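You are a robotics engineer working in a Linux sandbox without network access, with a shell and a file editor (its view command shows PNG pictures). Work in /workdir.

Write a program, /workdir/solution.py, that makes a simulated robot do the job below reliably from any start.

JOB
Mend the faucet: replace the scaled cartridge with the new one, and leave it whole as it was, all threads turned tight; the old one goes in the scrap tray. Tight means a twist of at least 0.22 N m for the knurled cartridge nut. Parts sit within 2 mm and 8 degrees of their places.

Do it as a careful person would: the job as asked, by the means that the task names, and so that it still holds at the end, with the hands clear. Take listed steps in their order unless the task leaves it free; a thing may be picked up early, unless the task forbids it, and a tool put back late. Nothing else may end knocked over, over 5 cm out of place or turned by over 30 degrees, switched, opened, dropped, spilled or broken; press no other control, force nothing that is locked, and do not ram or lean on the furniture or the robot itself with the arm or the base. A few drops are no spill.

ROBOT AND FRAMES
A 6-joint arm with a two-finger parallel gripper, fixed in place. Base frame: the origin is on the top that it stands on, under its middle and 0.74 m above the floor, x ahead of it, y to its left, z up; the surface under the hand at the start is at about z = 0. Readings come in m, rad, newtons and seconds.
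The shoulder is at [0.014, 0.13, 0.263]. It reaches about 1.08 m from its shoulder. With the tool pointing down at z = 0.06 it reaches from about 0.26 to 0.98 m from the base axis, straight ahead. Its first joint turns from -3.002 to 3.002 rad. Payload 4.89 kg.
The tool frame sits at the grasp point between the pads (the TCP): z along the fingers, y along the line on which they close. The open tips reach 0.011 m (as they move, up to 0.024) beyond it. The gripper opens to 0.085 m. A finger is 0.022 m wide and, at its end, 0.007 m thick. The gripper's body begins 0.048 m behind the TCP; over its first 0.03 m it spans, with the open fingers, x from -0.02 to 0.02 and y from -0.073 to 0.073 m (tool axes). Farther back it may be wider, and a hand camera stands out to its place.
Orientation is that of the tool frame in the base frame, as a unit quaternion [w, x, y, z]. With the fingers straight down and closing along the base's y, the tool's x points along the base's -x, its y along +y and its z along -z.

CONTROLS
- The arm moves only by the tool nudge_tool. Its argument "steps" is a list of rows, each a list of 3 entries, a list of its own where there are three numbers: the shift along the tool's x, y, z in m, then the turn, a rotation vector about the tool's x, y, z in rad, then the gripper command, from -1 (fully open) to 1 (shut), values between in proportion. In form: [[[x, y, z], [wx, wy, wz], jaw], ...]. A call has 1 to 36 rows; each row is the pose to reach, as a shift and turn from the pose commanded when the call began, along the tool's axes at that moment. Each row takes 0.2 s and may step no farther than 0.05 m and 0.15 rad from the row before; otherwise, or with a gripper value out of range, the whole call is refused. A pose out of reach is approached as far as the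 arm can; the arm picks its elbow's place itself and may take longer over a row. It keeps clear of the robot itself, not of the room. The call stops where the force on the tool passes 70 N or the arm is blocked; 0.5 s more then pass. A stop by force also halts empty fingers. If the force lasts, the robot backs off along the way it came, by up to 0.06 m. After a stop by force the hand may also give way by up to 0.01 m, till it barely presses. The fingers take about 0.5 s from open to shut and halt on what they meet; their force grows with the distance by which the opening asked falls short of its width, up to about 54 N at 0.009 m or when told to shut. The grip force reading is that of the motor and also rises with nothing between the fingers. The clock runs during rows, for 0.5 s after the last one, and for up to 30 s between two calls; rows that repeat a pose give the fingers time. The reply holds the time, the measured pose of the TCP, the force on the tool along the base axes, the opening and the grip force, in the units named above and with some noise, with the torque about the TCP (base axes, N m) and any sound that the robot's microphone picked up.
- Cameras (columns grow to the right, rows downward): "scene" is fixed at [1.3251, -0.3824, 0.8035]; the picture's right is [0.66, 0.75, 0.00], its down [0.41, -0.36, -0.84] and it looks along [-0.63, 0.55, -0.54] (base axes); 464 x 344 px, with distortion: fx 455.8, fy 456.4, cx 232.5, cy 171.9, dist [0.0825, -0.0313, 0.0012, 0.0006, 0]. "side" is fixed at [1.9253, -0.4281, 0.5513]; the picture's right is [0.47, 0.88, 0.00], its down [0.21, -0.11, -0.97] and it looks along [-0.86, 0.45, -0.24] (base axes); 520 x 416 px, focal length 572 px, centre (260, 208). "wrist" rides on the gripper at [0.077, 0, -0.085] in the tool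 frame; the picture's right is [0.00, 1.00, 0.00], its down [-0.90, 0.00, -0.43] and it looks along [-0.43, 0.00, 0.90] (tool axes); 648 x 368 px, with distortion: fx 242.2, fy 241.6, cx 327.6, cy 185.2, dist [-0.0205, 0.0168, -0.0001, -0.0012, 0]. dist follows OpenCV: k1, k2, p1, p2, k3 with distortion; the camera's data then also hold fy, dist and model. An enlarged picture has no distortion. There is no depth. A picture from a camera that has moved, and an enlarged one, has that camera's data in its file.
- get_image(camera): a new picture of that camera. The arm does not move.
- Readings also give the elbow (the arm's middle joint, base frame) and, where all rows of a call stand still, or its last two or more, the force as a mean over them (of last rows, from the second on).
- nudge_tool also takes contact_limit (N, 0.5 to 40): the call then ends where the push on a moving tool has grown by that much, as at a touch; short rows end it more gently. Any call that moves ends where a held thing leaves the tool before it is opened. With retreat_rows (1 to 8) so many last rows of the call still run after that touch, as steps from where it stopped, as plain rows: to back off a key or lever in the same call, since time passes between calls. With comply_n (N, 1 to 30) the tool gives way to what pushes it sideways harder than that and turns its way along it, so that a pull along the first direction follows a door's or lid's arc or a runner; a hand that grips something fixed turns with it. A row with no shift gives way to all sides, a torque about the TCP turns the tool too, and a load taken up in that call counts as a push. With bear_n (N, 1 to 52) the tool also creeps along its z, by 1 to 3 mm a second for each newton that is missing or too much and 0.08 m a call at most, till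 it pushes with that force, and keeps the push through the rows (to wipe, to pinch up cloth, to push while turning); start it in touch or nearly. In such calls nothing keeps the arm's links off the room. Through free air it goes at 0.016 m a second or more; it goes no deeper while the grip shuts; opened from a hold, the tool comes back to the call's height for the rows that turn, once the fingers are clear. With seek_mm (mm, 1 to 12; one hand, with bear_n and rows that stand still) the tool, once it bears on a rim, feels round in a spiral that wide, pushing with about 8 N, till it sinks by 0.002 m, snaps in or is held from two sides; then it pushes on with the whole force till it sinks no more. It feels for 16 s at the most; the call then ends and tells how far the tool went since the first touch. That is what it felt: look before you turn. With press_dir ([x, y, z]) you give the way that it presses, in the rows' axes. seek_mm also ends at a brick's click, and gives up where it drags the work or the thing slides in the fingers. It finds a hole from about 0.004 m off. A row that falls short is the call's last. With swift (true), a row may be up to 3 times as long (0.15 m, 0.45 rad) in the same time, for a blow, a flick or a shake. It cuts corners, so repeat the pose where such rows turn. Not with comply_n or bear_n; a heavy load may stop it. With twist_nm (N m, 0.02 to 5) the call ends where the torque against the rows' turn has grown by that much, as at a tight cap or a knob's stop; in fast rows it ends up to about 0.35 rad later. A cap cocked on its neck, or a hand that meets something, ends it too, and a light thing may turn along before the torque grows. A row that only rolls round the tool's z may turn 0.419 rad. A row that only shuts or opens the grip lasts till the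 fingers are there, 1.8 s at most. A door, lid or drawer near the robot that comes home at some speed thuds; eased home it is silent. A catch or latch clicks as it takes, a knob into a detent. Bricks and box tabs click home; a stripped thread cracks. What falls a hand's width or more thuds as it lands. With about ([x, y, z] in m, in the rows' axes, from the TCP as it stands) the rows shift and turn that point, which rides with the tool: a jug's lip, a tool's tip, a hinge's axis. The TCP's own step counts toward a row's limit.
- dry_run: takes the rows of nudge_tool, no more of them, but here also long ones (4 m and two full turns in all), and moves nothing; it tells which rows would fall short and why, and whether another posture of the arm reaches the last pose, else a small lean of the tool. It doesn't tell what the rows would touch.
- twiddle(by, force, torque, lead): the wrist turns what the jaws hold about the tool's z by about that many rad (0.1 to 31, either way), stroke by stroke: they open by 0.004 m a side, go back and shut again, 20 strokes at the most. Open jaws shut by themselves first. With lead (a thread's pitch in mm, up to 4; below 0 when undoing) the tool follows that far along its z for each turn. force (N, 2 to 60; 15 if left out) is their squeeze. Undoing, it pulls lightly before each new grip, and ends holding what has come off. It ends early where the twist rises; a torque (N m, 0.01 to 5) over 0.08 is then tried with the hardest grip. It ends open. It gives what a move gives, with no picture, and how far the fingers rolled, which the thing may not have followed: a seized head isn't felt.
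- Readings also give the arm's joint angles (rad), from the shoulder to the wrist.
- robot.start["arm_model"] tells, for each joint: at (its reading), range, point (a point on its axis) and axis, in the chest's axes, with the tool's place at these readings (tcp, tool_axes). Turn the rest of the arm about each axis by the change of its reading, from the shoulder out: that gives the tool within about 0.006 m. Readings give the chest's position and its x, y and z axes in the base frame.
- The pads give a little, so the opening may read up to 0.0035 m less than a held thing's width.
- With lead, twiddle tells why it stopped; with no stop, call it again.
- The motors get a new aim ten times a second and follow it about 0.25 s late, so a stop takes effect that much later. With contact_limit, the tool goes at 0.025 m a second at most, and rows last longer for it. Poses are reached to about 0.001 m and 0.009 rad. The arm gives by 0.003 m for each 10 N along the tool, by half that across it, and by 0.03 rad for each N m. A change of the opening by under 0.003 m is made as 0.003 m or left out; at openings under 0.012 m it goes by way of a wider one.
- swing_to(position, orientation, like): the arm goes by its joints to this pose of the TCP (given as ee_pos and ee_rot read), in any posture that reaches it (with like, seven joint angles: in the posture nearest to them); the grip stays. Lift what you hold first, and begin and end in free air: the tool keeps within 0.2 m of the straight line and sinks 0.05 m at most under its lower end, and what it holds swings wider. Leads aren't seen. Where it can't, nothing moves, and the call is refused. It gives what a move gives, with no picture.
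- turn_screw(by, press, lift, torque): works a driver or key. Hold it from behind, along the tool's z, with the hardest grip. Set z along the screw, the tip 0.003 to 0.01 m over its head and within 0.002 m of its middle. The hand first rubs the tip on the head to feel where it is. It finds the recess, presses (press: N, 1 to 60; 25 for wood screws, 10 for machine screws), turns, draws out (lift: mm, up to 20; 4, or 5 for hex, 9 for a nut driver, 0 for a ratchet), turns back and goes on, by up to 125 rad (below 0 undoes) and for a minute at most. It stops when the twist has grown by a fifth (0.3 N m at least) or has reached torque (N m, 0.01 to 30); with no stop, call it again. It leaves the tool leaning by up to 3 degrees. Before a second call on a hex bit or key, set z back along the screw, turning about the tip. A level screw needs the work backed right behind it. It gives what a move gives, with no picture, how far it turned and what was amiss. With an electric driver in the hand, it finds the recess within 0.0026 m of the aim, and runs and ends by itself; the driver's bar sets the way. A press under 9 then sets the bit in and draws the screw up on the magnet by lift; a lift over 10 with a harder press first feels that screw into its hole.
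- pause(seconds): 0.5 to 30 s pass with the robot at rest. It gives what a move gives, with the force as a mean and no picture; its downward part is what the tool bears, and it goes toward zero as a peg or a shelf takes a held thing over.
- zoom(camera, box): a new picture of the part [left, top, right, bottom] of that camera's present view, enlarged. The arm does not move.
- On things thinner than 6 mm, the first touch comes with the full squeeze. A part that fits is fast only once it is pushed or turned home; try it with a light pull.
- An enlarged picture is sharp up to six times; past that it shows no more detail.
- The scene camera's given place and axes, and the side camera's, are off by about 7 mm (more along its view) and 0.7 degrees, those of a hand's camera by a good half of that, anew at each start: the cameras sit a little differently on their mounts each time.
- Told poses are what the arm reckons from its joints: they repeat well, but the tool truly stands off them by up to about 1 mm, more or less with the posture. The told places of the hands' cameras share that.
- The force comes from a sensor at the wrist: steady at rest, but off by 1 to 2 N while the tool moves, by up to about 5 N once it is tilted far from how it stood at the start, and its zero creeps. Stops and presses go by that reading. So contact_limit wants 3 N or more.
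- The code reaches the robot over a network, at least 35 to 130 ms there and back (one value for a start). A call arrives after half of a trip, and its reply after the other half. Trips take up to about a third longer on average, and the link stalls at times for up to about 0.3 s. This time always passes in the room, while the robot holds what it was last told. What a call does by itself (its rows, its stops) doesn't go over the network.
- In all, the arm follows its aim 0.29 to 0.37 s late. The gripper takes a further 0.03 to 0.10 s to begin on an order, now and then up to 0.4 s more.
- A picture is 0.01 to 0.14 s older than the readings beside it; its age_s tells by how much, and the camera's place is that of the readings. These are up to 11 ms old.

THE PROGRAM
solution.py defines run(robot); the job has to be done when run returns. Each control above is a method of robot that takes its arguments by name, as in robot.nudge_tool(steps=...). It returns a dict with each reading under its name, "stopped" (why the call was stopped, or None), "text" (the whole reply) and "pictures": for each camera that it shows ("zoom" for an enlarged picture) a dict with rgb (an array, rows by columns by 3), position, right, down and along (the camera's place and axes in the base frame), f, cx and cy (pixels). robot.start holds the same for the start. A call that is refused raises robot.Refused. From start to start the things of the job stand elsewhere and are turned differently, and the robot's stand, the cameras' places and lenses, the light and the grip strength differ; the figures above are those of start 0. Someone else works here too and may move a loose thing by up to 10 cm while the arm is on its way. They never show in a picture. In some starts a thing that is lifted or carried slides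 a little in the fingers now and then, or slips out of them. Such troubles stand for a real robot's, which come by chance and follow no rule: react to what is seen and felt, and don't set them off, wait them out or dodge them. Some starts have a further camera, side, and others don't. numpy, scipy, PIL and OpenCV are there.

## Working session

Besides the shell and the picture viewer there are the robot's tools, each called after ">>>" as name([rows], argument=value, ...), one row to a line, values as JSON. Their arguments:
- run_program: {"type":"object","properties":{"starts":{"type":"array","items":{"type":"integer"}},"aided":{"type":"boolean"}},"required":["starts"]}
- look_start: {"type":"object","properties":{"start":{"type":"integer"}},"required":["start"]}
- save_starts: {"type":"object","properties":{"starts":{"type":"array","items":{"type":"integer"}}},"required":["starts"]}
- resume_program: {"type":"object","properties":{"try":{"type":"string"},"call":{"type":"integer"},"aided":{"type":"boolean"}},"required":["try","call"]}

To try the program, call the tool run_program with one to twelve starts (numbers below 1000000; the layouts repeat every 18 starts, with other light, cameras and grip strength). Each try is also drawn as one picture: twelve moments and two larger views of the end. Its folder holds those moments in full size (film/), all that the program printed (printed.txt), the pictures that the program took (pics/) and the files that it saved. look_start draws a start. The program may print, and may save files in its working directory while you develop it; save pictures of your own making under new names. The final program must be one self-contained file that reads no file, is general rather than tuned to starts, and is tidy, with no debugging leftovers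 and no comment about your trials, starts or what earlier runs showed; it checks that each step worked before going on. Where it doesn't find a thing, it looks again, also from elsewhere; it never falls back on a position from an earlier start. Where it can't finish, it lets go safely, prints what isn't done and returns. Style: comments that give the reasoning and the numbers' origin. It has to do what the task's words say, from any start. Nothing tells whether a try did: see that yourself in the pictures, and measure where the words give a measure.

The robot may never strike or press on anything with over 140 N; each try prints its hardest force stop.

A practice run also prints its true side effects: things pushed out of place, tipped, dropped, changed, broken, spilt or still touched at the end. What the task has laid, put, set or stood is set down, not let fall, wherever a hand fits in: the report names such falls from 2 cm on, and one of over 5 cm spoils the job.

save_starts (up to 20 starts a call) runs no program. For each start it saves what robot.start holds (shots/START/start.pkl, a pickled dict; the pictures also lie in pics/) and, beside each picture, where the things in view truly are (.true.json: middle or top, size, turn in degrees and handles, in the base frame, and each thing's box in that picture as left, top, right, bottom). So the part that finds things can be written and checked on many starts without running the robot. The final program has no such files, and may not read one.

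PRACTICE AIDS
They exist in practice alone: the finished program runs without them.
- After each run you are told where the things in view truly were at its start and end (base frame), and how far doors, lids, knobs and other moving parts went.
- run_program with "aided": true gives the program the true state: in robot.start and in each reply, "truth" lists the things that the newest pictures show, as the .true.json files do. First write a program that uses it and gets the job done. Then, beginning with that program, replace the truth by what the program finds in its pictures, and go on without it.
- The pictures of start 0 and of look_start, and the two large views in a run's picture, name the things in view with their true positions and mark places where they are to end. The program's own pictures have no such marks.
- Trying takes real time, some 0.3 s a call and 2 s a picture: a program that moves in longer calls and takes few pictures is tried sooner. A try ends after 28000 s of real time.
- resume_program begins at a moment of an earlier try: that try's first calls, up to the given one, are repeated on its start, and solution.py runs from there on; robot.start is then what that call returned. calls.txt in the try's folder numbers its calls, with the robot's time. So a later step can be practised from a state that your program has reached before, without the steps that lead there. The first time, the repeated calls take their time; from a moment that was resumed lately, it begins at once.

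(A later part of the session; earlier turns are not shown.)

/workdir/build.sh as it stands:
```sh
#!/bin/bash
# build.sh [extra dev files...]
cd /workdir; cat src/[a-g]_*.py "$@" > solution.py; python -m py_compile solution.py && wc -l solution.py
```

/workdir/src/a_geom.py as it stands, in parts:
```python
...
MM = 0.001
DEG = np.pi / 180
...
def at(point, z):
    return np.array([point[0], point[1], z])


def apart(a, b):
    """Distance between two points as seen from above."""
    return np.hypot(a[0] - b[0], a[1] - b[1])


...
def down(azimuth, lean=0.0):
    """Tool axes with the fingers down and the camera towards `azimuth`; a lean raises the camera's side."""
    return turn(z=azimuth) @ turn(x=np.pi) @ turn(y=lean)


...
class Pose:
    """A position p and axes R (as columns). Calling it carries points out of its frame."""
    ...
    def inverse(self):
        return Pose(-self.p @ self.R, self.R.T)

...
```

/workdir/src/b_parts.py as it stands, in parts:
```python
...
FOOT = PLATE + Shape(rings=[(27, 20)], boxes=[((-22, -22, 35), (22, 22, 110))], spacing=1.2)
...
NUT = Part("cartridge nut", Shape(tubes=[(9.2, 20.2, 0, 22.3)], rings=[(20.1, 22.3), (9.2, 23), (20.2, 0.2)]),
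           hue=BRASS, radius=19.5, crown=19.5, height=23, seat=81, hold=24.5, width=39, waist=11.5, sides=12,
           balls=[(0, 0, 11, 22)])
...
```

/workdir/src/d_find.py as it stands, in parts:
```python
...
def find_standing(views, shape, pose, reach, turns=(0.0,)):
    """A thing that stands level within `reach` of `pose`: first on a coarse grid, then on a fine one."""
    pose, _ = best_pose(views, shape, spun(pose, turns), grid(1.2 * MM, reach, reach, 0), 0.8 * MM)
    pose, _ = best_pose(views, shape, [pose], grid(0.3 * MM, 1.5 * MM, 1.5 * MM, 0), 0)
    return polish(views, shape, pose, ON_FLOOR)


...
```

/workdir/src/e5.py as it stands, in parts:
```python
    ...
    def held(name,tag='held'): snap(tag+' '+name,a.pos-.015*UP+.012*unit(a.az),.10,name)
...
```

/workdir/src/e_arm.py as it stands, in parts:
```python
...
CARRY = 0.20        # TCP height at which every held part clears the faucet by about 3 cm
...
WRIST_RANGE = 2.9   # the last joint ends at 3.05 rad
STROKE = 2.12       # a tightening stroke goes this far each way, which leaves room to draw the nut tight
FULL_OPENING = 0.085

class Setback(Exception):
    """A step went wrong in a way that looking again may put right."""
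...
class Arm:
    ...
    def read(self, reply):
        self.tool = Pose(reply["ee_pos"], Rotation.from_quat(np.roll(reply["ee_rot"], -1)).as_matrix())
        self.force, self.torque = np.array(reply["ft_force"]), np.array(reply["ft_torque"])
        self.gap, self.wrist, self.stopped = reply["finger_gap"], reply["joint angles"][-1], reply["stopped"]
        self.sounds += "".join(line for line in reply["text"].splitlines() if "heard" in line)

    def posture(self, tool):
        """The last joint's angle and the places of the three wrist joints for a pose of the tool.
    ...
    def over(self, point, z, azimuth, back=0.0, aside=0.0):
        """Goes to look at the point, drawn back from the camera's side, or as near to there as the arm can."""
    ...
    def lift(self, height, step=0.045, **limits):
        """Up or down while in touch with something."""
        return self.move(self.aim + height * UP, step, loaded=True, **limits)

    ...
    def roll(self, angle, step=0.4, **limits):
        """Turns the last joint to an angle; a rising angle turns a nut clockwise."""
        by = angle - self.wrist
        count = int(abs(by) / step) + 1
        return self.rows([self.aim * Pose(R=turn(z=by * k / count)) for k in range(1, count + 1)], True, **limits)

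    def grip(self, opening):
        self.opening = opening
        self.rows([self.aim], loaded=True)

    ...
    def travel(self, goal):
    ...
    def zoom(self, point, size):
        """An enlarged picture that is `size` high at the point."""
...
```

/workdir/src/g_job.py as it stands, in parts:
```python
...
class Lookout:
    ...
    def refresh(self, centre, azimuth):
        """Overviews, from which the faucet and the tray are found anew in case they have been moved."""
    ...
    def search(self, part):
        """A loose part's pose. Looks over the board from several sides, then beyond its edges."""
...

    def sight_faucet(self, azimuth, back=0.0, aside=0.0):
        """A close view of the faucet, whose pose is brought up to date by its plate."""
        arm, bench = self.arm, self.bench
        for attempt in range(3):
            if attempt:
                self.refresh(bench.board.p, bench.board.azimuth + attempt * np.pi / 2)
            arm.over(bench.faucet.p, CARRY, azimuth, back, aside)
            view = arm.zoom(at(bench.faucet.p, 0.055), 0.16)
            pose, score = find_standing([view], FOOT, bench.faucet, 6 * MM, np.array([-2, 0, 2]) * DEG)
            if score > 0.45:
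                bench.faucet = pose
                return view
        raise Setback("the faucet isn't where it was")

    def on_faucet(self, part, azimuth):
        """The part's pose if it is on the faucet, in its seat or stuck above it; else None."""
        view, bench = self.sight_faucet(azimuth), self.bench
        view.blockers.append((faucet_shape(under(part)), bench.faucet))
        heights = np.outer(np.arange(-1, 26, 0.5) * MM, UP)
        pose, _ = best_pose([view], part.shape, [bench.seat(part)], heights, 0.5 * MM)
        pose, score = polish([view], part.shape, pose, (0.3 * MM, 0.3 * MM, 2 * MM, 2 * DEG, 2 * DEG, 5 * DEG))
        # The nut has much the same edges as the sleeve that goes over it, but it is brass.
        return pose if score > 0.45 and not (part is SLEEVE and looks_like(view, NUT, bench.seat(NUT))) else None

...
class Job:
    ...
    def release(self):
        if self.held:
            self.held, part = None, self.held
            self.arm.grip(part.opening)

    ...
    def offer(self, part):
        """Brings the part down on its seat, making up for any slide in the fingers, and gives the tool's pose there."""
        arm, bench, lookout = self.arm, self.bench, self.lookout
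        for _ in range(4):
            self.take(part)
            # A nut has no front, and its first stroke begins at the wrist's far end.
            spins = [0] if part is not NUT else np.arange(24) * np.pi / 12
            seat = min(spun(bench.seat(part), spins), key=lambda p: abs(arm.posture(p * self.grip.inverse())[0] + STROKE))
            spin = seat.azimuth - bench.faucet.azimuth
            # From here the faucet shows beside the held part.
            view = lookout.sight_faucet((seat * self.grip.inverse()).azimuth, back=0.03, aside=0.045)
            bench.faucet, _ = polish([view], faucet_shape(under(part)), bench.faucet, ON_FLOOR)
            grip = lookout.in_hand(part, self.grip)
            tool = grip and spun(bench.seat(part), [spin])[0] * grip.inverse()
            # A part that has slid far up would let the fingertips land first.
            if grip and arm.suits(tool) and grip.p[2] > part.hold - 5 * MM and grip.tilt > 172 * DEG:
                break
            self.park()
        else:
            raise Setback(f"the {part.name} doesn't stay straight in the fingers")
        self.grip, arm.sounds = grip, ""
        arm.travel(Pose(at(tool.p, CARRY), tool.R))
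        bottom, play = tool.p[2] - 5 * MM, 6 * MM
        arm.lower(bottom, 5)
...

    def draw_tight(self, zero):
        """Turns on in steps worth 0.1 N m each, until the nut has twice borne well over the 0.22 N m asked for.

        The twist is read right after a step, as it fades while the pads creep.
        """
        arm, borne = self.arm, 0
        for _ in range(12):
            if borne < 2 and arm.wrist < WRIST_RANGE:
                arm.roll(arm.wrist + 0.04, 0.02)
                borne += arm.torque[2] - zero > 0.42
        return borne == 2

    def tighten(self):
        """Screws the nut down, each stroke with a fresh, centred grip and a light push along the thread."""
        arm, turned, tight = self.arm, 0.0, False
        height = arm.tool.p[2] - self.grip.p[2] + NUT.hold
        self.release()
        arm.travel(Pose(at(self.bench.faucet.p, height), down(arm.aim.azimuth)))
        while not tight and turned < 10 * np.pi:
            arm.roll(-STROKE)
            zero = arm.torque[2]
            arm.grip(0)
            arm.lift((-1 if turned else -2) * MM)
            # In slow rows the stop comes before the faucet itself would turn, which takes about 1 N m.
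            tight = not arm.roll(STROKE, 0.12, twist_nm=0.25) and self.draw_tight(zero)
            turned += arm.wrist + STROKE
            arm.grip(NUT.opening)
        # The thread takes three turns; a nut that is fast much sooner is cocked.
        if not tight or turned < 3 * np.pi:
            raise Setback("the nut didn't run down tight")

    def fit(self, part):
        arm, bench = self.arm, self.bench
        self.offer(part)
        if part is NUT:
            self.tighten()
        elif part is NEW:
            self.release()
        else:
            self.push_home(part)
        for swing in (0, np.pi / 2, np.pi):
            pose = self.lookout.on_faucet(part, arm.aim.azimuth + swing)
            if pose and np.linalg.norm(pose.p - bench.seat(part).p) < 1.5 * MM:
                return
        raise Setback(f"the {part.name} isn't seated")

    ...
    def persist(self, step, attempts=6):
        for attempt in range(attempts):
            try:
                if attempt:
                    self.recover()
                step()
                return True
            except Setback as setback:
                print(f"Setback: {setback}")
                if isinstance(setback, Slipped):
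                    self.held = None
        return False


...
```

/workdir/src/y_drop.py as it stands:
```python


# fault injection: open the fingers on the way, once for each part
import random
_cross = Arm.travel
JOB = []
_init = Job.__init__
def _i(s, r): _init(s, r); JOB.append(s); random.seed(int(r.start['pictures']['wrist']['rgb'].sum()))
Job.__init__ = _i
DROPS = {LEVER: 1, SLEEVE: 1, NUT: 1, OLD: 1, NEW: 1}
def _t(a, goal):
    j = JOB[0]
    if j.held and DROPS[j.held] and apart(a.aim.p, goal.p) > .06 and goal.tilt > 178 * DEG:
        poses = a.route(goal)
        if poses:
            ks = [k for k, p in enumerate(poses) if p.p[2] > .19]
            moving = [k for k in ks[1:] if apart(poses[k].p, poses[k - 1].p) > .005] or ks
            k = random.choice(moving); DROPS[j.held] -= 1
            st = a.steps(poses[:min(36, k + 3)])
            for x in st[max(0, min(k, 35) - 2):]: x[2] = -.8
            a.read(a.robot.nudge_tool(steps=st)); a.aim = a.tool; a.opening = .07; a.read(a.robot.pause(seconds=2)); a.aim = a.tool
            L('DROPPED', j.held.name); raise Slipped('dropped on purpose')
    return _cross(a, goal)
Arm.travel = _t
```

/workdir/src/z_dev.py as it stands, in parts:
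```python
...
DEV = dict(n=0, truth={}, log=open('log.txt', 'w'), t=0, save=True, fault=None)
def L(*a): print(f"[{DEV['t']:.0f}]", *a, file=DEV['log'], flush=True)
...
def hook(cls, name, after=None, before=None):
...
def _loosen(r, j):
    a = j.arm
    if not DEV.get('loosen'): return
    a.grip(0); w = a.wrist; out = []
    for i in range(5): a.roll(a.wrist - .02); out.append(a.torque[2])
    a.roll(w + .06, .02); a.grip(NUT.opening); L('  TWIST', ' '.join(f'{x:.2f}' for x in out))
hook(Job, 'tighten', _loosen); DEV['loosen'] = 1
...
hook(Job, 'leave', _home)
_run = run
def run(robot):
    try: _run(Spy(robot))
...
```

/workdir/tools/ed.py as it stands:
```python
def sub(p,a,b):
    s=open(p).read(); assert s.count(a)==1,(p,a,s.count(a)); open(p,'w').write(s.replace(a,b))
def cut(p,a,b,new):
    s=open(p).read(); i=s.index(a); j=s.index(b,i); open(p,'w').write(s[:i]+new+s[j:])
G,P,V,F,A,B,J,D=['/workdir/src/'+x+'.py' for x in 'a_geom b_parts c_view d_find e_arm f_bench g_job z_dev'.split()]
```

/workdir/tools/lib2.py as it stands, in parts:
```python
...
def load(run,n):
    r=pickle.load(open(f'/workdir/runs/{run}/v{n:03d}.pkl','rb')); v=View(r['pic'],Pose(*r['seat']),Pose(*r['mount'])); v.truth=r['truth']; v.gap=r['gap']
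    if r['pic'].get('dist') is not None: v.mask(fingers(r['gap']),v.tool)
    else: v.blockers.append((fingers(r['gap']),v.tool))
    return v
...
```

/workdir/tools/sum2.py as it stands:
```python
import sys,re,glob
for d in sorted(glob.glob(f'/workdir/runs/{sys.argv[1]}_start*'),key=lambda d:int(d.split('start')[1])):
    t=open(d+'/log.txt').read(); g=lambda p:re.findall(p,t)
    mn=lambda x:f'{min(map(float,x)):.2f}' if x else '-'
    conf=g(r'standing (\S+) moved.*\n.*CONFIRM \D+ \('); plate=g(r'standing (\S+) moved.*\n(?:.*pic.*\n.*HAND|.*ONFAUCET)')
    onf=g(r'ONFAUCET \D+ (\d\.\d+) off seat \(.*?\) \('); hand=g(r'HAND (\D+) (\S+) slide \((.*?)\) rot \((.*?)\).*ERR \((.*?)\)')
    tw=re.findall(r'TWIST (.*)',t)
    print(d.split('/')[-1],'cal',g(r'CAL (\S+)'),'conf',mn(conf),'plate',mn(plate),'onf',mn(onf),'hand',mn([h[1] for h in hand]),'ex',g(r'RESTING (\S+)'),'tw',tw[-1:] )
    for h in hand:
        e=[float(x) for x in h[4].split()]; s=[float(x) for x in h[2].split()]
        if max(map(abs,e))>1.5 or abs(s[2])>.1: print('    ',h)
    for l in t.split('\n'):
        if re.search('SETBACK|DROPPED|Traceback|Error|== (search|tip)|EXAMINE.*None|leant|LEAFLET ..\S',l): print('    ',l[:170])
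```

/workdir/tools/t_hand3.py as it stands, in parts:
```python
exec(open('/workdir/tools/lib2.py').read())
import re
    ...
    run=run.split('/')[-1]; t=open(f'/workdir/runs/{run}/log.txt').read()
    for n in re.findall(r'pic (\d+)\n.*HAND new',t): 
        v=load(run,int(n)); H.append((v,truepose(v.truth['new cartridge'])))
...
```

View /workdir/runs/025_start104/film.png

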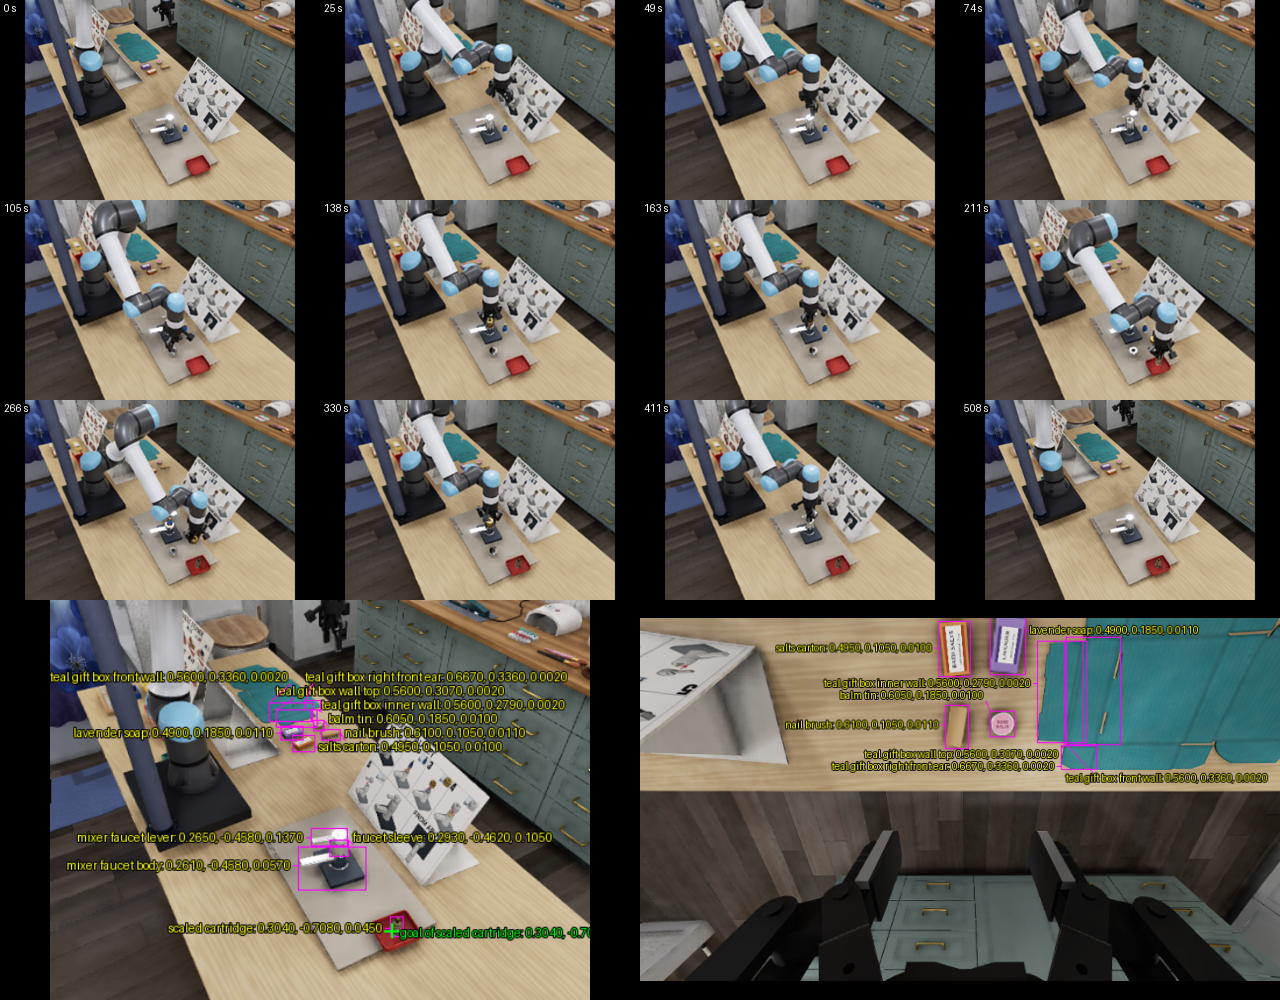

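```bash
cd /workdir && cat runs/021_start12/printed.txt | cut -c1-400 | head -40; tail -30 runs/021_start12/solution.py
```

```text
start 296.2 z 0.1191 q7 -2.154 [-0.1, 0.8, -0.6] [-0.12, -0.03, 0.0] 0.0533 []
tw 338.6 z 0.1165 q7 1.333 [-0.8, 0.5, -0.3] [-0.08, -0.13, -0.02] 0.0593 ['mean force: [-0.75, 0.19, -0.33]', 'fingers rolled: 10.001', 'strokes: 5', 'stopped: the twist at the wrist rose to the torque asked for']
tw2 351.6 z 0.1162 q7 1.347 [-0.5, 0.6, -0.8] [-0.07, -0.08, -0.01] 0.0583 ['mean force: [-0.6, 0.67, -0.42]', 'fingers rolled: 0.0', 'strokes: 2', 'stopped: the twist at the wrist rose to the torque asked for']
grip 353.4 z 0.1162 q7 1.346 [-0.8, 1.4, -0.3] [-0.7, -0.24, 0.0] 0.0389 ['mean force: [-0.49, 0.91, 0.73]']
[(1.342, -0.35), (1.33, -0.59), (1.311, -0.67), (1.295, -0.74), (1.267, -0.56), (1.246, -0.65), (1.225, -0.58), (1.208, -0.59), (1.185, -0.55), (1.164, -0.51), (1.147, -0.35), (1.119, -0.39), (1.101, -0.27), (1.079, -0.28), (1.056, -0.19), (1.033, -0.15), (1.019, -0.14), (0.991, -0.09), (0.976, -0.07), (0.949, -0.06), (0.932, -0.05), (0.909, -0.05)]
import numpy as np
def run(robot):
    def show(n, r):
        ex=[l for l in r['text'].split('\n') if not l.startswith(('time_s','ee_','ft_','finger_gap','grip_force','joint angles','elbow','chest','joints allow'))]
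        print(n, round(r['time_s'],1), 'z',r['ee_pos'][2], 'q7',r['joint angles'][-1], r['ft_force'], r['ft_torque'], r['finger_gap'], ex)
    show('start', robot.start)
    for i in range(3):
        r = robot.twiddle(by=28, force=30, torque=0.4, lead=1.5); show('tw', r)
        if r['stopped']: break
    r = robot.twiddle(by=3, force=30, torque=0.4, lead=1.5); show('tw2', r)
    r = robot.nudge_tool(steps=[[[0,0,0],[0,0,0],1]]); show('grip', r)
    out=[]
    for i in range(22):
        r = robot.nudge_tool(steps=[[[0,0,0],[0,0,-0.02],1]]); out.append((r['joint angles'][-1], r['ft_torque'][2]))
    print(out)
```

```bash
cd /workdir && cp -r src old/src_run025 && cat > /tmp/e.py <<'EOF'
exec(open('tools/ed.py').read())
sub(A,'''STROKE = 2.12       # a tightening stroke goes this far each way, which leaves room to draw the nut tight
''','')
sub(A,'''    def grip(self, opening):''','''    def screw(self, torque):
        """Runs the nut down its 1.5 mm pitch. Gives the angle turned until it bore the torque; None if it never did."""
        reply = self.robot.twiddle(by=25, force=30, torque=torque, lead=1.5)
        self.read(reply)
        self.aim, self.opening = self.tool, self.gap
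        return reply["fingers rolled"] if "rose to the torque" in (self.stopped or "") else None

    def grip(self, opening):''')
cut(J,'    def draw_tight','    def fit(self','''    def tighten(self):
        """Starts the nut with one full sweep, in a fresh, centred grip and with a light push, then runs it down."""
        arm = self.arm
        height = arm.tool.p[2] - self.grip.p[2] + NUT.hold
        self.release()
        arm.travel(Pose(at(self.bench.faucet.p, height), down(arm.aim.azimuth)))
        arm.roll(-WRIST_RANGE)
        arm.grip(0)
        arm.lift(-2 * MM)
        arm.roll(WRIST_RANGE, 0.15, twist_nm=0.25)
        sweep = arm.wrist + WRIST_RANGE
        arm.grip(NUT.opening)
        arm.roll(0)
        # This is well over the 0.22 N m asked for, and well under the 0.9 N m at which the faucet itself turns.
        rest = arm.screw(0.4)
        # The thread takes three turns; a nut that is fast much sooner is cocked.
        if rest is None or sweep + rest < 3 * np.pi:
            raise Setback("the nut didn't run down tight")

''')
sub(J,"key=lambda p: abs(arm.posture(p * self.grip.inverse())[0] + STROKE))","key=lambda p: abs(arm.posture(p * self.grip.inverse())[0] + 2))")
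cut(J,'    def sight_faucet','    def on_faucet','''    def sight_faucet(self, azimuth, held=None, grip=None):
        """A close view of the faucet, whose pose is brought up to date by its foot."""
        arm, bench = self.arm, self.bench
        for attempt in range(3):
            if attempt:
                self.refresh(bench.board.p, bench.board.azimuth + attempt * np.pi / 2)
            # With a part in the fingers the hand stands aside, so that the faucet shows next to it.
            arm.over(bench.faucet.p, CARRY, azimuth, *((0.03, 0.045) if held else ()))
            view = arm.zoom(at(bench.faucet.p, 0.055), 0.16)
            if held:
                view.blockers.append((held.shape, view.tool * grip))
            pose, score = find_standing([view], FOOT, bench.faucet, 6 * MM, np.array([-2, 0, 2]) * DEG)
            if score > 0.45:
                bench.faucet = pose
                return view
        raise Setback("the faucet isn't where it was")

''')
sub(J,'''            # From here the faucet shows beside the held part.
            view = lookout.sight_faucet((seat * self.grip.inverse()).azimuth, back=0.03, aside=0.045)
''','''            view = lookout.sight_faucet((seat * self.grip.inverse()).azimuth, part, self.grip)
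''')
sub(J,"grip.tilt > 172 * DEG","grip.tilt > 175 * DEG")
sub(J,'''            except Setback as setback:''','''            except (Setback, self.arm.robot.Refused) as setback:''')
sub(D,'''    a.grip(0); w = a.wrist; out = []
    for i in range(5): a.roll(a.wrist - .02); out.append(a.torque[2])
    a.roll(w + .06, .02); a.grip(NUT.opening); L('  TWIST', ' '.join(f'{x:.2f}' for x in out))''','''    a.grip(0); w = a.wrist; out = []
    for i in range(7): a.roll(a.wrist - .02); out.append(a.torque[2])
    a.grip(NUT.opening); a.screw(.4); L('  TWIST', ' '.join(f'{x:.2f}' for x in out))''')
sub(D,'''_run = run
''','''def _leaf(r, a, goal):
    if not DEV.get('leaf'): return
    t = a.robot.r.get_image(camera='scene').get('truth') or []; t = t['things'] if isinstance(t, dict) else t
    x = [x for x in t if x['name'] == 'gift box leaflet']
    L('LEAF q1=%.0f' % np.degrees(DEV['last']['joint angles'][0]), x and (x[0].get('centre'), x[0].get('yaw'), x[0].get('tilt')))
hook(Arm, 'travel', _leaf)
hook(Lookout, 'faucet_in', lambda r, *a: r and DEV.setdefault('leaf', apart(r.p, (.293, -.462)) < .03))
_run = run
''')
s=open('src/y_drop.py').read().replace("if j.held and DROPS[j.held]","if j.held and not DEV.get('leaf') and DROPS[j.held]")
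open('src/y_drop.py','w').write(s)
EOF
python /tmp/e.py && ./build.sh src/z_dev.py src/y_drop.py
```

```text
1558 solution.py
```

>>> run_program(starts=[104,122,36,37,38,44,48,51], aided=true)

```text
start 104: the program ran to its end; ended at 532 s after 340 calls; force stops 0; side effects: none; picture: runs/026_start104/film.png
truly, at the start (base frame, m): mixer faucet body middle [0.261, -0.457, 0.057], turned -99.0 degrees; new cartridge middle [0.378, -0.489, 0.041], turned 89.0 degrees; faucet sleeve middle [0.293, -0.462, 0.105], turned -99.0 degrees; mixer faucet lever middle [0.265, -0.458, 0.137], turned -99.0 degrees; mixer scrap top [0.304, -0.707, 0.016], turned 173.0 degrees; nail brush middle [0.61, 0.105, 0.011], turned 170.0 degrees; balm tin middle [0.605, 0.185, 0.01], turned 90.0 degrees; salts carton middle [0.495, 0.105, 0.01], turned -175.0 degrees; lavender soap middle [0.49, 0.185, 0.011], turned 175.0 degrees; teal gift box inner wall middle [0.56, 0.279, 0.002], turned to -0.0 degrees (shut 90.0, open 0.0); teal gift box wall top middle [0.56, 0.307, 0.002], turned to -0.0 degrees (shut 90.0, open 0.0); teal gift box right front ear middle [0.667, 0.336, 0.002], turned to -0.0 degrees (shut 90.0, open 0.0); teal gift box front wall middle [0.56, 0.336, 0.002], turned to -0.0 degrees (shut 90.0, open 0.0); gift box leaflet middle [0.301, 0.25, 0.133], turned 90.0 degrees; teal gift box left front ear middle [0.453, 0.336, 0.002], turned to -0.0 degrees (shut 90.0, open 0.0)
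truly, at the end (base frame, m): mixer faucet body middle [0.262, -0.457, 0.057], turned -97.0 degrees; new cartridge middle [0.294, -0.463, 0.107], turned -97.0 degrees; faucet sleeve middle [0.294, -0.462, 0.105], turned -98.0 degrees; mixer faucet lever middle [0.266, -0.458, 0.137], turned -97.0 degrees; scaled cartridge middle [0.304, -0.708, 0.045], turned -96.0 degrees; mixer scrap top [0.304, -0.707, 0.016], turned 173.0 degrees; nail brush middle [0.61, 0.105, 0.011], turned 170.0 degrees; balm tin middle [0.605, 0.185, 0.01], turned 90.0 degrees; salts carton middle [0.495, 0.105, 0.01], turned -175.0 degrees; lavender soap middle [0.49, 0.185, 0.011], turned 175.0 degrees; teal gift box inner wall middle [0.56, 0.279, 0.002], turned to -0.0 degrees (shut 90.0, open 0.0); teal gift box wall top middle [0.56, 0.307, 0.002], turned to -0.0 degrees (shut 90.0, open 0.0); teal gift box right front ear middle [0.667, 0.336, 0.002], turned to -0.0 degrees (shut 90.0, open 0.0); teal gift box front wall middle [0.56, 0.336, 0.002], turned to -0.0 degrees (shut 90.0, open 0.0); gift box leaflet middle [0.316, 0.247, 0.133], turned 94.0 degrees
truly, parts that move: teal gift box inner wall turns from 90 (shut) to 0 (open) degrees: -0 at the start, -0 to -0 on the way, -0 at the end; teal gift box wall top turns from 90 (shut) to 0 (open) degrees: -0 at the start, -0 to -0 on the way, -0 at the end; teal gift box right front ear turns from 90 (shut) to 0 (open) degrees: -0 at the start, -0 to -0 on the way, -0 at the end; teal gift box front wall turns from 90 (shut) to 0 (open) degrees: -0 at the start, -0 to -0 on the way, -0 at the end; teal gift box left front ear turns from 90 (shut) to 0 (open) degrees: -0 at the start, -0 to -0 on the way, -0 at the end
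The faucet is mended.

start 122: the program ran to its end; ended at 471 s after 324 calls; force stops 0; side effects: guest box leaflet was pushed out of place; picture: runs/026_start122/film.png
truly, at the start (base frame, m): mixer faucet body middle [0.261, -0.457, 0.057], turned -99.0 degrees; new cartridge middle [0.378, -0.489, 0.041], turned 89.0 degrees; faucet sleeve middle [0.293, -0.462, 0.105], turned -99.0 degrees; mixer faucet lever middle [0.265, -0.458, 0.137], turned -99.0 degrees; mixer scrap top [0.304, -0.707, 0.016], turned 173.0 degrees; nail brush middle [0.61, 0.105, 0.011], turned 170.0 degrees; balm tin middle [0.605, 0.185, 0.01], turned 90.0 degrees; salts carton middle [0.495, 0.105, 0.01], turned -175.0 degrees; lavender soap middle [0.49, 0.185, 0.011], turned 175.0 degrees; teal gift box inner wall middle [0.56, 0.279, 0.002], turned to -0.0 degrees (shut 90.0, open 0.0); teal gift box wall top middle [0.56, 0.307, 0.002], turned to -0.0 degrees (shut 90.0, open 0.0); teal gift box right front ear middle [0.667, 0.336, 0.002], turned to -0.0 degrees (shut 90.0, open 0.0); teal gift box front wall middle [0.56, 0.336, 0.002], turned to -0.0 degrees (shut 90.0, open 0.0); gift box leaflet middle [0.301, 0.25, 0.133], turned 90.0 degrees; teal gift box left front ear middle [0.453, 0.336, 0.002], turned to -0.0 degrees (shut 90.0, open 0.0)
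truly, at the end (base frame, m): mixer faucet body middle [0.262, -0.457, 0.057], turned -98.0 degrees; new cartridge middle [0.294, -0.464, 0.107], turned -98.0 degrees; faucet sleeve middle [0.294, -0.462, 0.105], turned -100.0 degrees; mixer faucet lever middle [0.267, -0.458, 0.137], turned -98.0 degrees; scaled cartridge middle [0.304, -0.709, 0.045], turned -96.0 degrees; mixer scrap top [0.304, -0.707, 0.016], turned 173.0 degrees; nail brush middle [0.61, 0.105, 0.011], turned 170.0 degrees; balm tin middle [0.605, 0.185, 0.01], turned 90.0 degrees; salts carton middle [0.495, 0.105, 0.01], turned -175.0 degrees; lavender soap middle [0.49, 0.185, 0.011], turned 175.0 degrees; teal gift box inner wall middle [0.56, 0.279, 0.002], turned to -0.0 degrees (shut 90.0, open 0.0); teal gift box wall top middle [0.56, 0.307, 0.002], turned to -0.0 degrees (shut 90.0, open 0.0); teal gift box right front ear middle [0.667, 0.336, 0.002], turned to -0.0 degrees (shut 90.0, open 0.0); teal gift box front wall middle [0.56, 0.336, 0.002], turned to -0.0 degrees (shut 90.0, open 0.0); gift box leaflet middle [0.313, 0.306, 0.133], turned 89.0 degrees
truly, parts that move: teal gift box inner wall turns from 90 (shut) to 0 (open) degrees: -0 at the start, -0 to -0 on the way, -0 at the end; teal gift box wall top turns from 90 (shut) to 0 (open) degrees: -0 at the start, -0 to -0 on the way, -0 at the end; teal gift box right front ear turns from 90 (shut) to 0 (open) degrees: -0 at the start, -0 to -0 on the way, -0 at the end; teal gift box front wall turns from 90 (shut) to 0 (open) degrees: -0 at the start, -0 to -0 on the way, -0 at the end; teal gift box left front ear turns from 90 (shut) to 0 (open) degrees: -0 at the start, -0 to -0 on the way, -0 at the end
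The faucet is mended.

start 36: the program ran to its end; ended at 1535 s after 1101 calls; force stops 0; side effects: none; picture: runs/026_start36/film.png
truly, at the start (base frame, m): mixer faucet body middle [0.517, 0.302, 0.057], turned -6.0 degrees; new cartridge middle [0.72, 0.411, 0.041], turned 87.0 degrees; faucet sleeve middle [0.521, 0.334, 0.105], turned -6.0 degrees; mixer faucet lever middle [0.518, 0.306, 0.137], turned -6.0 degrees; mixer scrap top [0.722, 0.253, 0.016], turned -60.0 degrees; faucet leaflet middle [0.527, 0.589, 0.133], turned -1.0 degrees; beige work board middle [0.553, 0.282, 0.006], turned -3.0 degrees
truly, at the end (base frame, m): mixer faucet body middle [0.517, 0.302, 0.057], turned -6.0 degrees; new cartridge middle [0.72, 0.411, 0.041], turned 87.0 degrees; knurled cartridge nut middle [0.522, 0.336, 0.125], turned -108.0 degrees; faucet sleeve middle [0.608, 0.2, 0.029], turned -57.0 degrees; mixer faucet lever middle [0.374, 0.304, 0.025], turned 0.0 degrees; scaled cartridge middle [0.522, 0.335, 0.107], turned -4.0 degrees; mixer scrap top [0.721, 0.253, 0.016], turned -60.0 degrees; faucet leaflet middle [0.527, 0.589, 0.133], turned -1.0 degrees
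Setback: dropped on purpose
Setback: dropped on purpose
Setback: dropped on purpose
Setback: the cartridge nut is nowhere in sight
Setback: the cartridge nut is nowhere in sight
Setback: the cartridge nut is nowhere in sight
Setback: the cartridge nut is nowhere in sight
Setback: the cartridge nut is nowhere in sight
Not done: unscrew the nut; put the scaled cartridge in the scrap tray; put the new cartridge in; screw the nut tight; put the sleeve back; put the lever back; check the scrap tray

start 37: the program ran to its end; ended at 913 s after 528 calls; force stops 0; side effects: none; picture: runs/026_start37/film.png
truly, at the start (base frame, m): mixer faucet body middle [0.467, 0.208, 0.057], turned -9.0 degrees; new cartridge middle [0.64, 0.343, 0.041], turned -143.0 degrees; faucet sleeve middle [0.472, 0.24, 0.105], turned -9.0 degrees; mixer faucet lever middle [0.468, 0.212, 0.137], turned -9.0 degrees; mixer scrap top [0.443, 0.376, 0.016], turned -61.0 degrees
truly, at the end (base frame, m): mixer faucet body middle [0.467, 0.208, 0.057], turned -8.0 degrees; new cartridge middle [0.474, 0.24, 0.107], turned -8.0 degrees; faucet sleeve middle [0.472, 0.24, 0.105], turned -9.0 degrees; mixer faucet lever middle [0.468, 0.212, 0.137], turned -8.0 degrees; scaled cartridge middle [0.444, 0.376, 0.045], turned 0.0 degrees; mixer scrap top [0.443, 0.376, 0.016], turned -61.0 degrees
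Setback: dropped on purpose
Setback: dropped on purpose
Setback: dropped on purpose
Setback: the part slipped out of the fingers
Setback: dropped on purpose
Setback: dropped on purpose
The faucet is mended.

start 38: the program ran to its end; ended at 387 s after 296 calls; force stops 0; side effects: none; picture: runs/026_start38/film.png
truly, at the start (base frame, m): mixer faucet body middle [0.378, 0.122, 0.057], turned 25.0 degrees; new cartridge middle [0.616, 0.183, 0.041], turned 104.0 degrees; faucet sleeve middle [0.364, 0.152, 0.105], turned 25.0 degrees; mixer faucet lever middle [0.376, 0.126, 0.137], turned 25.0 degrees; mixer scrap top [0.617, 0.054, 0.016], turned 115.0 degrees; scrap tray middle [0.617, 0.054, 0.023], turned 115.0 degrees; beige work board middle [0.457, 0.122, 0.006], turned -16.0 degrees; mesh strainer middle [0.79, 0.0, 0.01], turned -9.0 degrees
truly, at the end (base frame, m): mixer faucet body middle [0.378, 0.122, 0.057], turned 25.0 degrees; new cartridge middle [0.616, 0.183, 0.041], turned 104.0 degrees; faucet sleeve middle [0.364, 0.152, 0.105], turned 25.0 degrees; mixer faucet lever middle [0.372, 0.129, 0.118], turned 22.0 degrees; mixer scrap top [0.617, 0.054, 0.016], turned 115.0 degrees; scrap tray middle [0.617, 0.054, 0.023], turned 115.0 degrees; beige work board middle [0.457, 0.122, 0.006], turned -16.0 degrees; mesh strainer middle [0.79, 0.0, 0.01], turned -9.0 degrees
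Setback: dropped on purpose
Setback: a pose is out of reach
Setback: the hand touched something on its way down
Setback: a pose is out of reach
Setback: a pose is out of reach
Setback: a pose is out of reach
Not done: take the lever off; take the sleeve off; unscrew the nut; put the scaled cartridge in the scrap tray; put the new cartridge in; screw the nut tight; put the sleeve back; put the lever back; check the scrap tray

start 44: the program ran to its end; ended at 1173 s after 700 calls; force stops 0; side effects: none; picture: runs/026_start44/film.png
truly, at the start (base frame, m): mixer faucet body middle [0.418, 0.229, 0.057], turned 42.0 degrees; new cartridge middle [0.556, 0.296, 0.041], turned 173.0 degrees; faucet sleeve middle [0.397, 0.254, 0.105], turned 42.0 degrees; mixer faucet lever middle [0.415, 0.233, 0.137], turned 42.0 degrees; mixer scrap top [0.651, 0.219, 0.016], turned -21.0 degrees; beige work board middle [0.446, 0.217, 0.006], turned 1.0 degrees; mesh strainer middle [0.79, 0.05, 0.01], turned -9.0 degrees; scrap tray middle [0.651, 0.219, 0.023], turned -21.0 degrees
truly, at the end (base frame, m): mixer faucet body middle [0.418, 0.229, 0.057], turned 42.0 degrees; new cartridge middle [0.556, 0.296, 0.041], turned 173.0 degrees; faucet sleeve middle [0.397, 0.254, 0.105], turned 42.0 degrees; mixer faucet lever middle [0.414, 0.235, 0.118], turned 47.0 degrees; mixer scrap top [0.651, 0.219, 0.016], turned -21.0 degrees
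Setback: dropped on purpose
Setback: the fingers didn't close on the lever
Setback: the hand touched something on its way down
Setback: the fingers didn't close on the lever
Setback: the fingers didn't close on the lever
Setback: the hand touched something on its way down
Not done: take the lever off; take the sleeve off; unscrew the nut; put the scaled cartridge in the scrap tray; put the new cartridge in; screw the nut tight; put the sleeve back; put the lever back; check the scrap tray

start 48: the program ran to its end; ended at 168 s after 199 calls; force stops 0; side effects: none; picture: runs/026_start48/film.png
truly, at the start (base frame, m): mixer faucet body middle [0.322, -0.496, 0.057], turned 116.0 degrees; new cartridge middle [0.188, -0.375, 0.041], turned -43.0 degrees; faucet sleeve middle [0.293, -0.511, 0.105], turned 116.0 degrees; mixer faucet lever middle [0.318, -0.498, 0.137], turned 116.0 degrees; mixer scrap top [0.326, -0.256, 0.016], turned 104.0 degrees; beige work board middle [0.307, -0.431, 0.006], turned 104.0 degrees; faucet leaflet middle [-0.043, -0.483, 0.133], turned 85.0 degrees; scrap tray middle [0.326, -0.256, 0.023], turned 104.0 degrees
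truly, at the end (base frame, m): mixer faucet body middle [0.322, -0.496, 0.057], turned 116.0 degrees; new cartridge middle [0.188, -0.375, 0.041], turned -43.0 degrees; faucet sleeve middle [0.293, -0.511, 0.105], turned 116.0 degrees; mixer faucet lever middle [0.318, -0.497, 0.119], turned 109.0 degrees; scaled cartridge middle [0.292, -0.509, 0.107], turned 116.0 degrees; mixer scrap top [0.326, -0.256, 0.016], turned 104.0 degrees; beige work board middle [0.307, -0.431, 0.006], turned 104.0 degrees; faucet leaflet middle [-0.043, -0.483, 0.133], turned 85.0 degrees; scrap tray middle [0.326, -0.256, 0.023], turned 104.0 degrees
Setback: dropped on purpose
Setback: a place is out of reach
Setback: a place is out of reach
Setback: a place is out of reach
Setback: a place is out of reach
Setback: a place is out of reach
Not done: take the lever off; take the sleeve off; unscrew the nut; put the scaled cartridge in the scrap tray; put the new cartridge in; screw the nut tight; put the sleeve back; put the lever back; check the scrap tray

start 51: the program ran to its end; ended at 750 s after 673 calls; force stops 0; side effects: none; picture: runs/026_start51/film.png
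truly, at the start (base frame, m): mixer faucet body middle [0.192, -0.5, 0.057], turned -64.0 degrees; new cartridge middle [0.293, -0.65, 0.041], turned -152.0 degrees; faucet sleeve middle [0.221, -0.486, 0.105], turned -64.0 degrees; mixer faucet lever middle [0.196, -0.498, 0.137], turned -64.0 degrees; mixer scrap top [0.236, -0.753, 0.016], turned 44.0 degrees; nail brush middle [0.61, 0.105, 0.011], turned 170.0 degrees; salts carton middle [0.495, 0.105, 0.01], turned -175.0 degrees; balm tin middle [0.605, 0.185, 0.01], turned 90.0 degrees; lavender soap middle [0.49, 0.185, 0.011], turned 175.0 degrees; teal gift box inner wall middle [0.56, 0.279, 0.002], turned to -0.0 degrees (shut 90.0, open 0.0); teal gift box wall top middle [0.56, 0.307, 0.002], turned to -0.0 degrees (shut 90.0, open 0.0)
truly, at the end (base frame, m): mixer faucet body middle [0.192, -0.5, 0.057], turned -64.0 degrees; new cartridge middle [0.293, -0.65, 0.041], turned -152.0 degrees; faucet sleeve middle [0.221, -0.486, 0.105], turned -64.0 degrees; mixer faucet lever middle [0.198, -0.498, 0.118], turned -64.0 degrees; mixer scrap top [0.236, -0.753, 0.016], turned 44.0 degrees; nail brush middle [0.61, 0.105, 0.011], turned 170.0 degrees; salts carton middle [0.495, 0.105, 0.01], turned -175.0 degrees; balm tin middle [0.605, 0.185, 0.01], turned 90.0 degrees; lavender soap middle [0.49, 0.185, 0.011], turned 175.0 degrees; teal gift box inner wall middle [0.56, 0.279, 0.002], turned to -0.0 degrees (shut 90.0, open 0.0)
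truly, parts that move: teal gift box inner wall turns from 90 (shut) to 0 (open) degrees: -0 at the start, -0 to -0 on the way, -0 at the end; teal gift box wall top turns from 90 (shut) to 0 (open) degrees: -0 at the start, -0 to -0 on the way, -0 at the end
Setback: dropped on purpose
Setback: a place is out of reach
Setback: a place is out of reach
Setback: the hand has no way to the place
Setback: a place is out of reach
Setback: the lever is nowhere in sight
Not done: take the lever off; take the sleeve off; unscrew the nut; put the scaled cartridge in the scrap tray; put the new cartridge in; screw the nut tight; put the sleeve back; put the lever back; check the scrap tray
```

```bash
cd /workdir && python -W ignore tools/sum2.py 026 | grep -v -E "EXAMINE.*None|search" | cut -c1-220 | head -80; for s in 104 122; do grep -h -E "LEAF |== " runs/026_start$s/log.txt | sed 's/LEAF //; s/\[[0-9]*\] //; s/, 0.133//' | awk '{printf "%s; ", $0} END {print ""}' | cut -c1-4200; done
```

```text
026_start36 cal ['0.55'] conf 0.91 plate 0.92 onf 0.79 hand - ex ['0.63', '0.17', '0.27', '0.26', '0.19', '0.34', '0.28', '0.09', '0.06', '0.32', '0.19', '0.39', '0.11', '0.25', '0.37', '0.25', '0.19', '0.35', '0.13', '0
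     [57] DROPPED lever
     [57] !! SETBACK in park dropped on purpose
     [105] DROPPED sleeve
     [105] !! SETBACK in park dropped on purpose
     [213] DROPPED cartridge nut
     [213] !! SETBACK in park dropped on purpose
026_start37 cal ['0.64'] conf 0.73 plate 0.77 onf 0.72 hand 0.76 ex ['0.52', '0.55', '0.78', '0.64', '0.84', '0.71', '0.69', '0.93', '0.68', '0.74'] tw ['-0.07 -0.76 -0.74 -0.40 -0.39 -0.61 -0.62']
     [66] DROPPED lever
     [66] !! SETBACK in park dropped on purpose
     [115] DROPPED sleeve
     [115] !! SETBACK in park dropped on purpose
     [223] DROPPED cartridge nut
     [223] !! SETBACK in park dropped on purpose
     [250] == tip cartridge nut
     [296] == tip cartridge nut
     [341] == tip cartridge nut
     [383] == tip cartridge nut
     [404] !! SETBACK in rows the part slipped out of the fingers
     [429] == tip cartridge nut
     [468] == tip cartridge nut
     [566] DROPPED scaled cartridge
     [566] !! SETBACK in scrap dropped on purpose
     [615] DROPPED new cartridge
     [615] !! SETBACK in fit dropped on purpose
026_start38 cal ['0.57'] conf - plate 0.88 onf 0.83 hand - ex ['0.70', '0.24', '0.23', '0.30', '0.15', '0.11', '0.31', '0.42', '0.29', '0.26', '0.55', '0.26', '0.26', '0.17', '0.25', '0.34'] tw []
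     [51] DROPPED lever
     [51] !! SETBACK in park dropped on purpose
     [90] !! SETBACK in rows a pose is out of reach
     [226] == tip lever
     [237] !! SETBACK in travel the hand touched something on its way down
     [280] !! SETBACK in rows a pose is out of reach
     [330] !! SETBACK in rows a pose is out of reach
     [382] !! SETBACK in rows a pose is out of reach
026_start44 cal ['0.48'] conf - plate 0.89 onf 0.89 hand - ex ['0.77', '0.21', '0.11', '0.07', '0.44', '0.37', '0.33', '0.20', '0.24', '0.42', '0.19', '0.32', '0.22', '0.38', '0.35', '0.23', '0.21', '0.56', '0.10', '0.08
     [54] DROPPED lever
     [54] !! SETBACK in park dropped on purpose
     [382] == tip lever
     [400] !! SETBACK in tip the fingers didn't close on the lever
     [494] == tip lever
     [509] !! SETBACK in travel the hand touched something on its way down
     [672] == tip lever
     [689] !! SETBACK in tip the fingers didn't close on the lever
     [1030] == tip lever
     [1047] !! SETBACK in tip the fingers didn't close on the lever
     [1143] == tip lever
     [1156] !! SETBACK in travel the hand touched something on its way down
026_start48 cal ['0.51'] conf - plate 0.79 onf 0.86 hand - ex ['0.81'] tw []
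     [47] DROPPED lever
     [47] !! SETBACK in park dropped on purpose
     [58] !! SETBACK in travel a place is out of reach
     [79] !! SETBACK in travel a place is out of reach
     [102] !! SETBACK in travel a place is out of reach
     [124] !! SETBACK in travel a place is out of reach
     [162] !! SETBACK in travel a place is out of reach
026_start51 cal ['0.54'] conf - plate 0.86 onf 0.81 hand - ex ['0.75', '0.33', '0.23', '0.39', '0.25', '0.25', '0.14', '0.39', '0.26', '0.18', '0.33', '0.38', '0.13', '0.31', '0.22', '0.41', '0.24', '0.42', '0.29', '0.26
     [58]     p=(343.2 -439.1 200.3) az=69 ln=0 q7=0.68 F=(-0.3 -0.5 -0.5) T=(0.04 -0.05 0.00) gap=76.8 the upper arm leant on something, up to 6 N
     [60] DROPPED lever
     [60] !! SETBACK in park dropped on purpose
     [243] !! SETBACK in travel a place is out of reach
     [278] !! SETBACK in travel a place is out of reach
     [420] == tip lever
     [420] !! SETBACK in tip the hand has no way to the place
     [460] !! SETBACK in travel a place is out of reach
026_start104 cal ['0.63'] conf 0.75 plate 0.84 onf 0.68 hand 0.81 ex ['0.70', '0.74'] tw ['-0.65 -0.72 -0.64 -0.81 -0.87 -0.84 -0.65']
     ('new cartridge', '0.83', '1.8 0.1 -0.6', '-0.1 -0.3 -0.0', '-1.1 0.3 0.5')
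     [532] LEAFLET [('gift box leaflet', [0.316, 0.247, 0.133], 94.0)]
026_start122 cal ['0.51'] conf 0.72 plate 0.79 onf 0.67 hand 0.76 ex ['0.69', '0.64'] tw ['-0.21 -0.34 -0.49 -0.44 -0.48 -0.39 -0.31']
     ('lever', '0.80', '-0.9 0.5 0.5', '-0.1 -1.8 -1.1', '0.9 -0.7 0.8')
     [33]     p=(294.3 -460.6 200.3) az=-36 ln=0 q7=2.40 F=(-0.1 0.2 1.0) T=(-0.03 -0.01 0.04) gap=85.3 the upper arm leant on something, up to 14 N
     [471] LEAFLET [('gift box leaflet', [0.313, 0.306, 0.133], 89.0)]
q1=-70 []; q1=-78 []; q1=-86 []; q1=-78 []; q1=-65 []; q1=-75 []; == remove lever; q1=-78 []; == take_off lever; q1=-78 []; == park; q1=-80 []; == remove sleeve; q1=-78 []; == take_off sleeve; q1=-78 []; == park; q1=-86 []; == remove cartridge nut; q1=-78 []; == take_off cartridge nut; q1=-78 []; == park; q1=-73 []; == scrap; q1=-78 []; == take_off scaled cartridge; q1=-78 []; q1=-80 []; q1=-81 []; == fit new cartridge; == pick new cartridge; q1=-70 []; q1=-70 []; q1=-77 []; q1=-78 []; q1=-78 []; == fit cartridge nut; == pick cartridge nut; q1=-73 []; q1=-73 []; q1=-73 []; q1=-78 []; == tighten; q1=-78 []; q1=-78 []; == fit sleeve; == pick sleeve; q1=-86 []; q1=-86 []; q1=-80 []; q1=-78 []; == push_home sleeve; q1=-78 []; q1=-78 []; == fit lever; == pick lever; q1=-80 []; q1=-80 []; q1=-77 []; q1=-78 []; == push_home lever; q1=-78 []; q1=-78 []; == check_scrap; q1=-77 []; q1=-89 []; q1=-76 []; == recover; q1=-1 ([0.316, 0.247], 94.0, 0); 
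q1=-70 []; q1=-78 []; q1=-86 []; q1=-78 []; q1=-65 []; q1=-75 []; == remove lever; q1=-78 []; == take_off lever; q1=-78 []; == park; q1=-80 []; == remove sleeve; q1=-78 []; == take_off sleeve; q1=-78 []; == park; q1=-85 []; == remove cartridge nut; q1=-78 []; == take_off cartridge nut; q1=-78 []; == park; q1=-72 []; == scrap; q1=-78 []; == take_off scaled cartridge; q1=-78 []; q1=-80 []; q1=-81 []; == fit new cartridge; == pick new cartridge; q1=-70 []; q1=-70 []; q1=-77 []; q1=-78 []; q1=-78 []; == fit cartridge nut; == pick cartridge nut; q1=-73 []; q1=-72 []; q1=-73 []; q1=-78 []; == tighten; q1=-78 []; q1=-78 []; == fit sleeve; == pick sleeve; q1=-86 []; q1=-85 []; q1=-80 []; q1=-78 []; == push_home sleeve; q1=-78 []; == fit lever; == pick lever; q1=-80 []; q1=-80 []; q1=-77 []; q1=-77 []; == push_home lever; q1=-78 []; q1=-78 []; == check_scrap; q1=-77 []; q1=-89 []; q1=-76 []; == recover; q1=-1 ([0.313, 0.306], 89.0, 0); 
```

```bash
cd /workdir && for s in 48 38 44 51; do grep -A14 DROPPED runs/026_start$s/log.txt | grep -E "ONFAUCET|standing|pic" | cut -c1-230|head -4; done; grep -A16 "DROPPED cartridge" runs/026_start36/log.txt | cut -c1-200 | grep -E "ONFAUCET|standing|pic"; grep -B4 DROPPED runs/026_start48/log.txt | cut -c1-160
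cat > /tmp/a.py <<'EOF'
exec(open('/workdir/tools/lib2.py').read())
import re
ims=[]
for s,key in ((48,'lever'),(38,'lever'),(44,'lever'),(36,'cartridge nut')):
    t=open(f'/workdir/runs/026_start{s}/log.txt').read(); t=t[t.index('DROPPED '+key):]
    n=int(re.search(r'pic (\d+)',t)[1]); v=load(f'026_start{s}',n); ims.append(cv2.resize(v.rgb.astype(np.uint8),(648,368)))
    print(s,n,{k:(x.get('centre'),x.get('yaw'),x.get('tilt')) for k,x in v.truth.items() if key in k})
im=np.vstack([np.hstack(ims[:2]),np.hstack(ims[2:])]); cv2.imwrite('/workdir/view/a.png',im[...,::-1])
EOF
python /tmp/a.py
```

```text
[51]   pic 10
[51]   standing 0.79 moved (0.1 -0.2 0.0) -0.0
[51] ONFAUCET lever 0.20 off seat (0.0 -0.0 2.9) None TRUE None TRUE mid=(318.0 -497.0 119.0) yaw=109.0 tilt=70
[54]   pic 11
[55]   pic 10
[55]   standing 0.92 moved (-0.1 -0.2 0.0) 0.0
[55] ONFAUCET lever 0.13 off seat (0.1 0.0 0.5) None TRUE None TRUE mid=(374.0 130.0 118.0) yaw=27.0 tilt=70
[58]   pic 11
[58]   pic 10
[58]   standing 0.94 moved (-0.0 0.3 0.0) 0.0
[58] ONFAUCET lever 0.23 off seat (0.0 0.0 -0.9) None TRUE None TRUE mid=(414.0 235.0 118.0) yaw=48.0 tilt=71
[62]   pic 11
[64]   pic 10
[64]   standing 0.91 moved (0.3 0.3 0.0) 0.0
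[64] ONFAUCET lever 0.28 off seat (-0.0 0.0 -0.9) None TRUE None TRUE mid=(198.0 -498.0 118.0) yaw=-64.0 tilt=71
[67]   pic 11
[220]   pic 16
[220]   standing 0.94 moved (-0.2 -0.2 0.0) 0.0
[220] ONFAUCET cartridge nut 0.21 off seat (0.0 0.0 9.0) None TRUE None TRUE mid=(522.0 336.0 125.0) yaw=-108.0 tilt=27
[223]   pic 17
[227]   pic 18
[42] == park
[42] PLACE lever (394.4 -615.5 12.0) az=60.0 tilt=0.0 30
[44]     p=(394.2 -615.3 199.7) az=57 ln=0 q7=0.88 F=(0.5 -0.3 -0.1) T=(0.01 0.06 -0.01) gap=76.8
[47]     p=(394.1 -615.3 199.8) az=57 ln=0 q7=0.88 F=(0.3 -0.4 -0.4) T=(0.04 0.05 -0.01) gap=76.8
[47] DROPPED lever
48 10 {'mixer faucet lever': ([0.318, -0.497, 0.119], 109.0, 70)}
38 10 {'mixer faucet lever': ([0.374, 0.13, 0.118], 27.0, 70)}
44 10 {'mixer faucet lever': ([0.414, 0.235, 0.118], 48.0, 71)}
36 16 {'knurled cartridge nut': ([0.522, 0.336, 0.125], -108.0, 27)}
```

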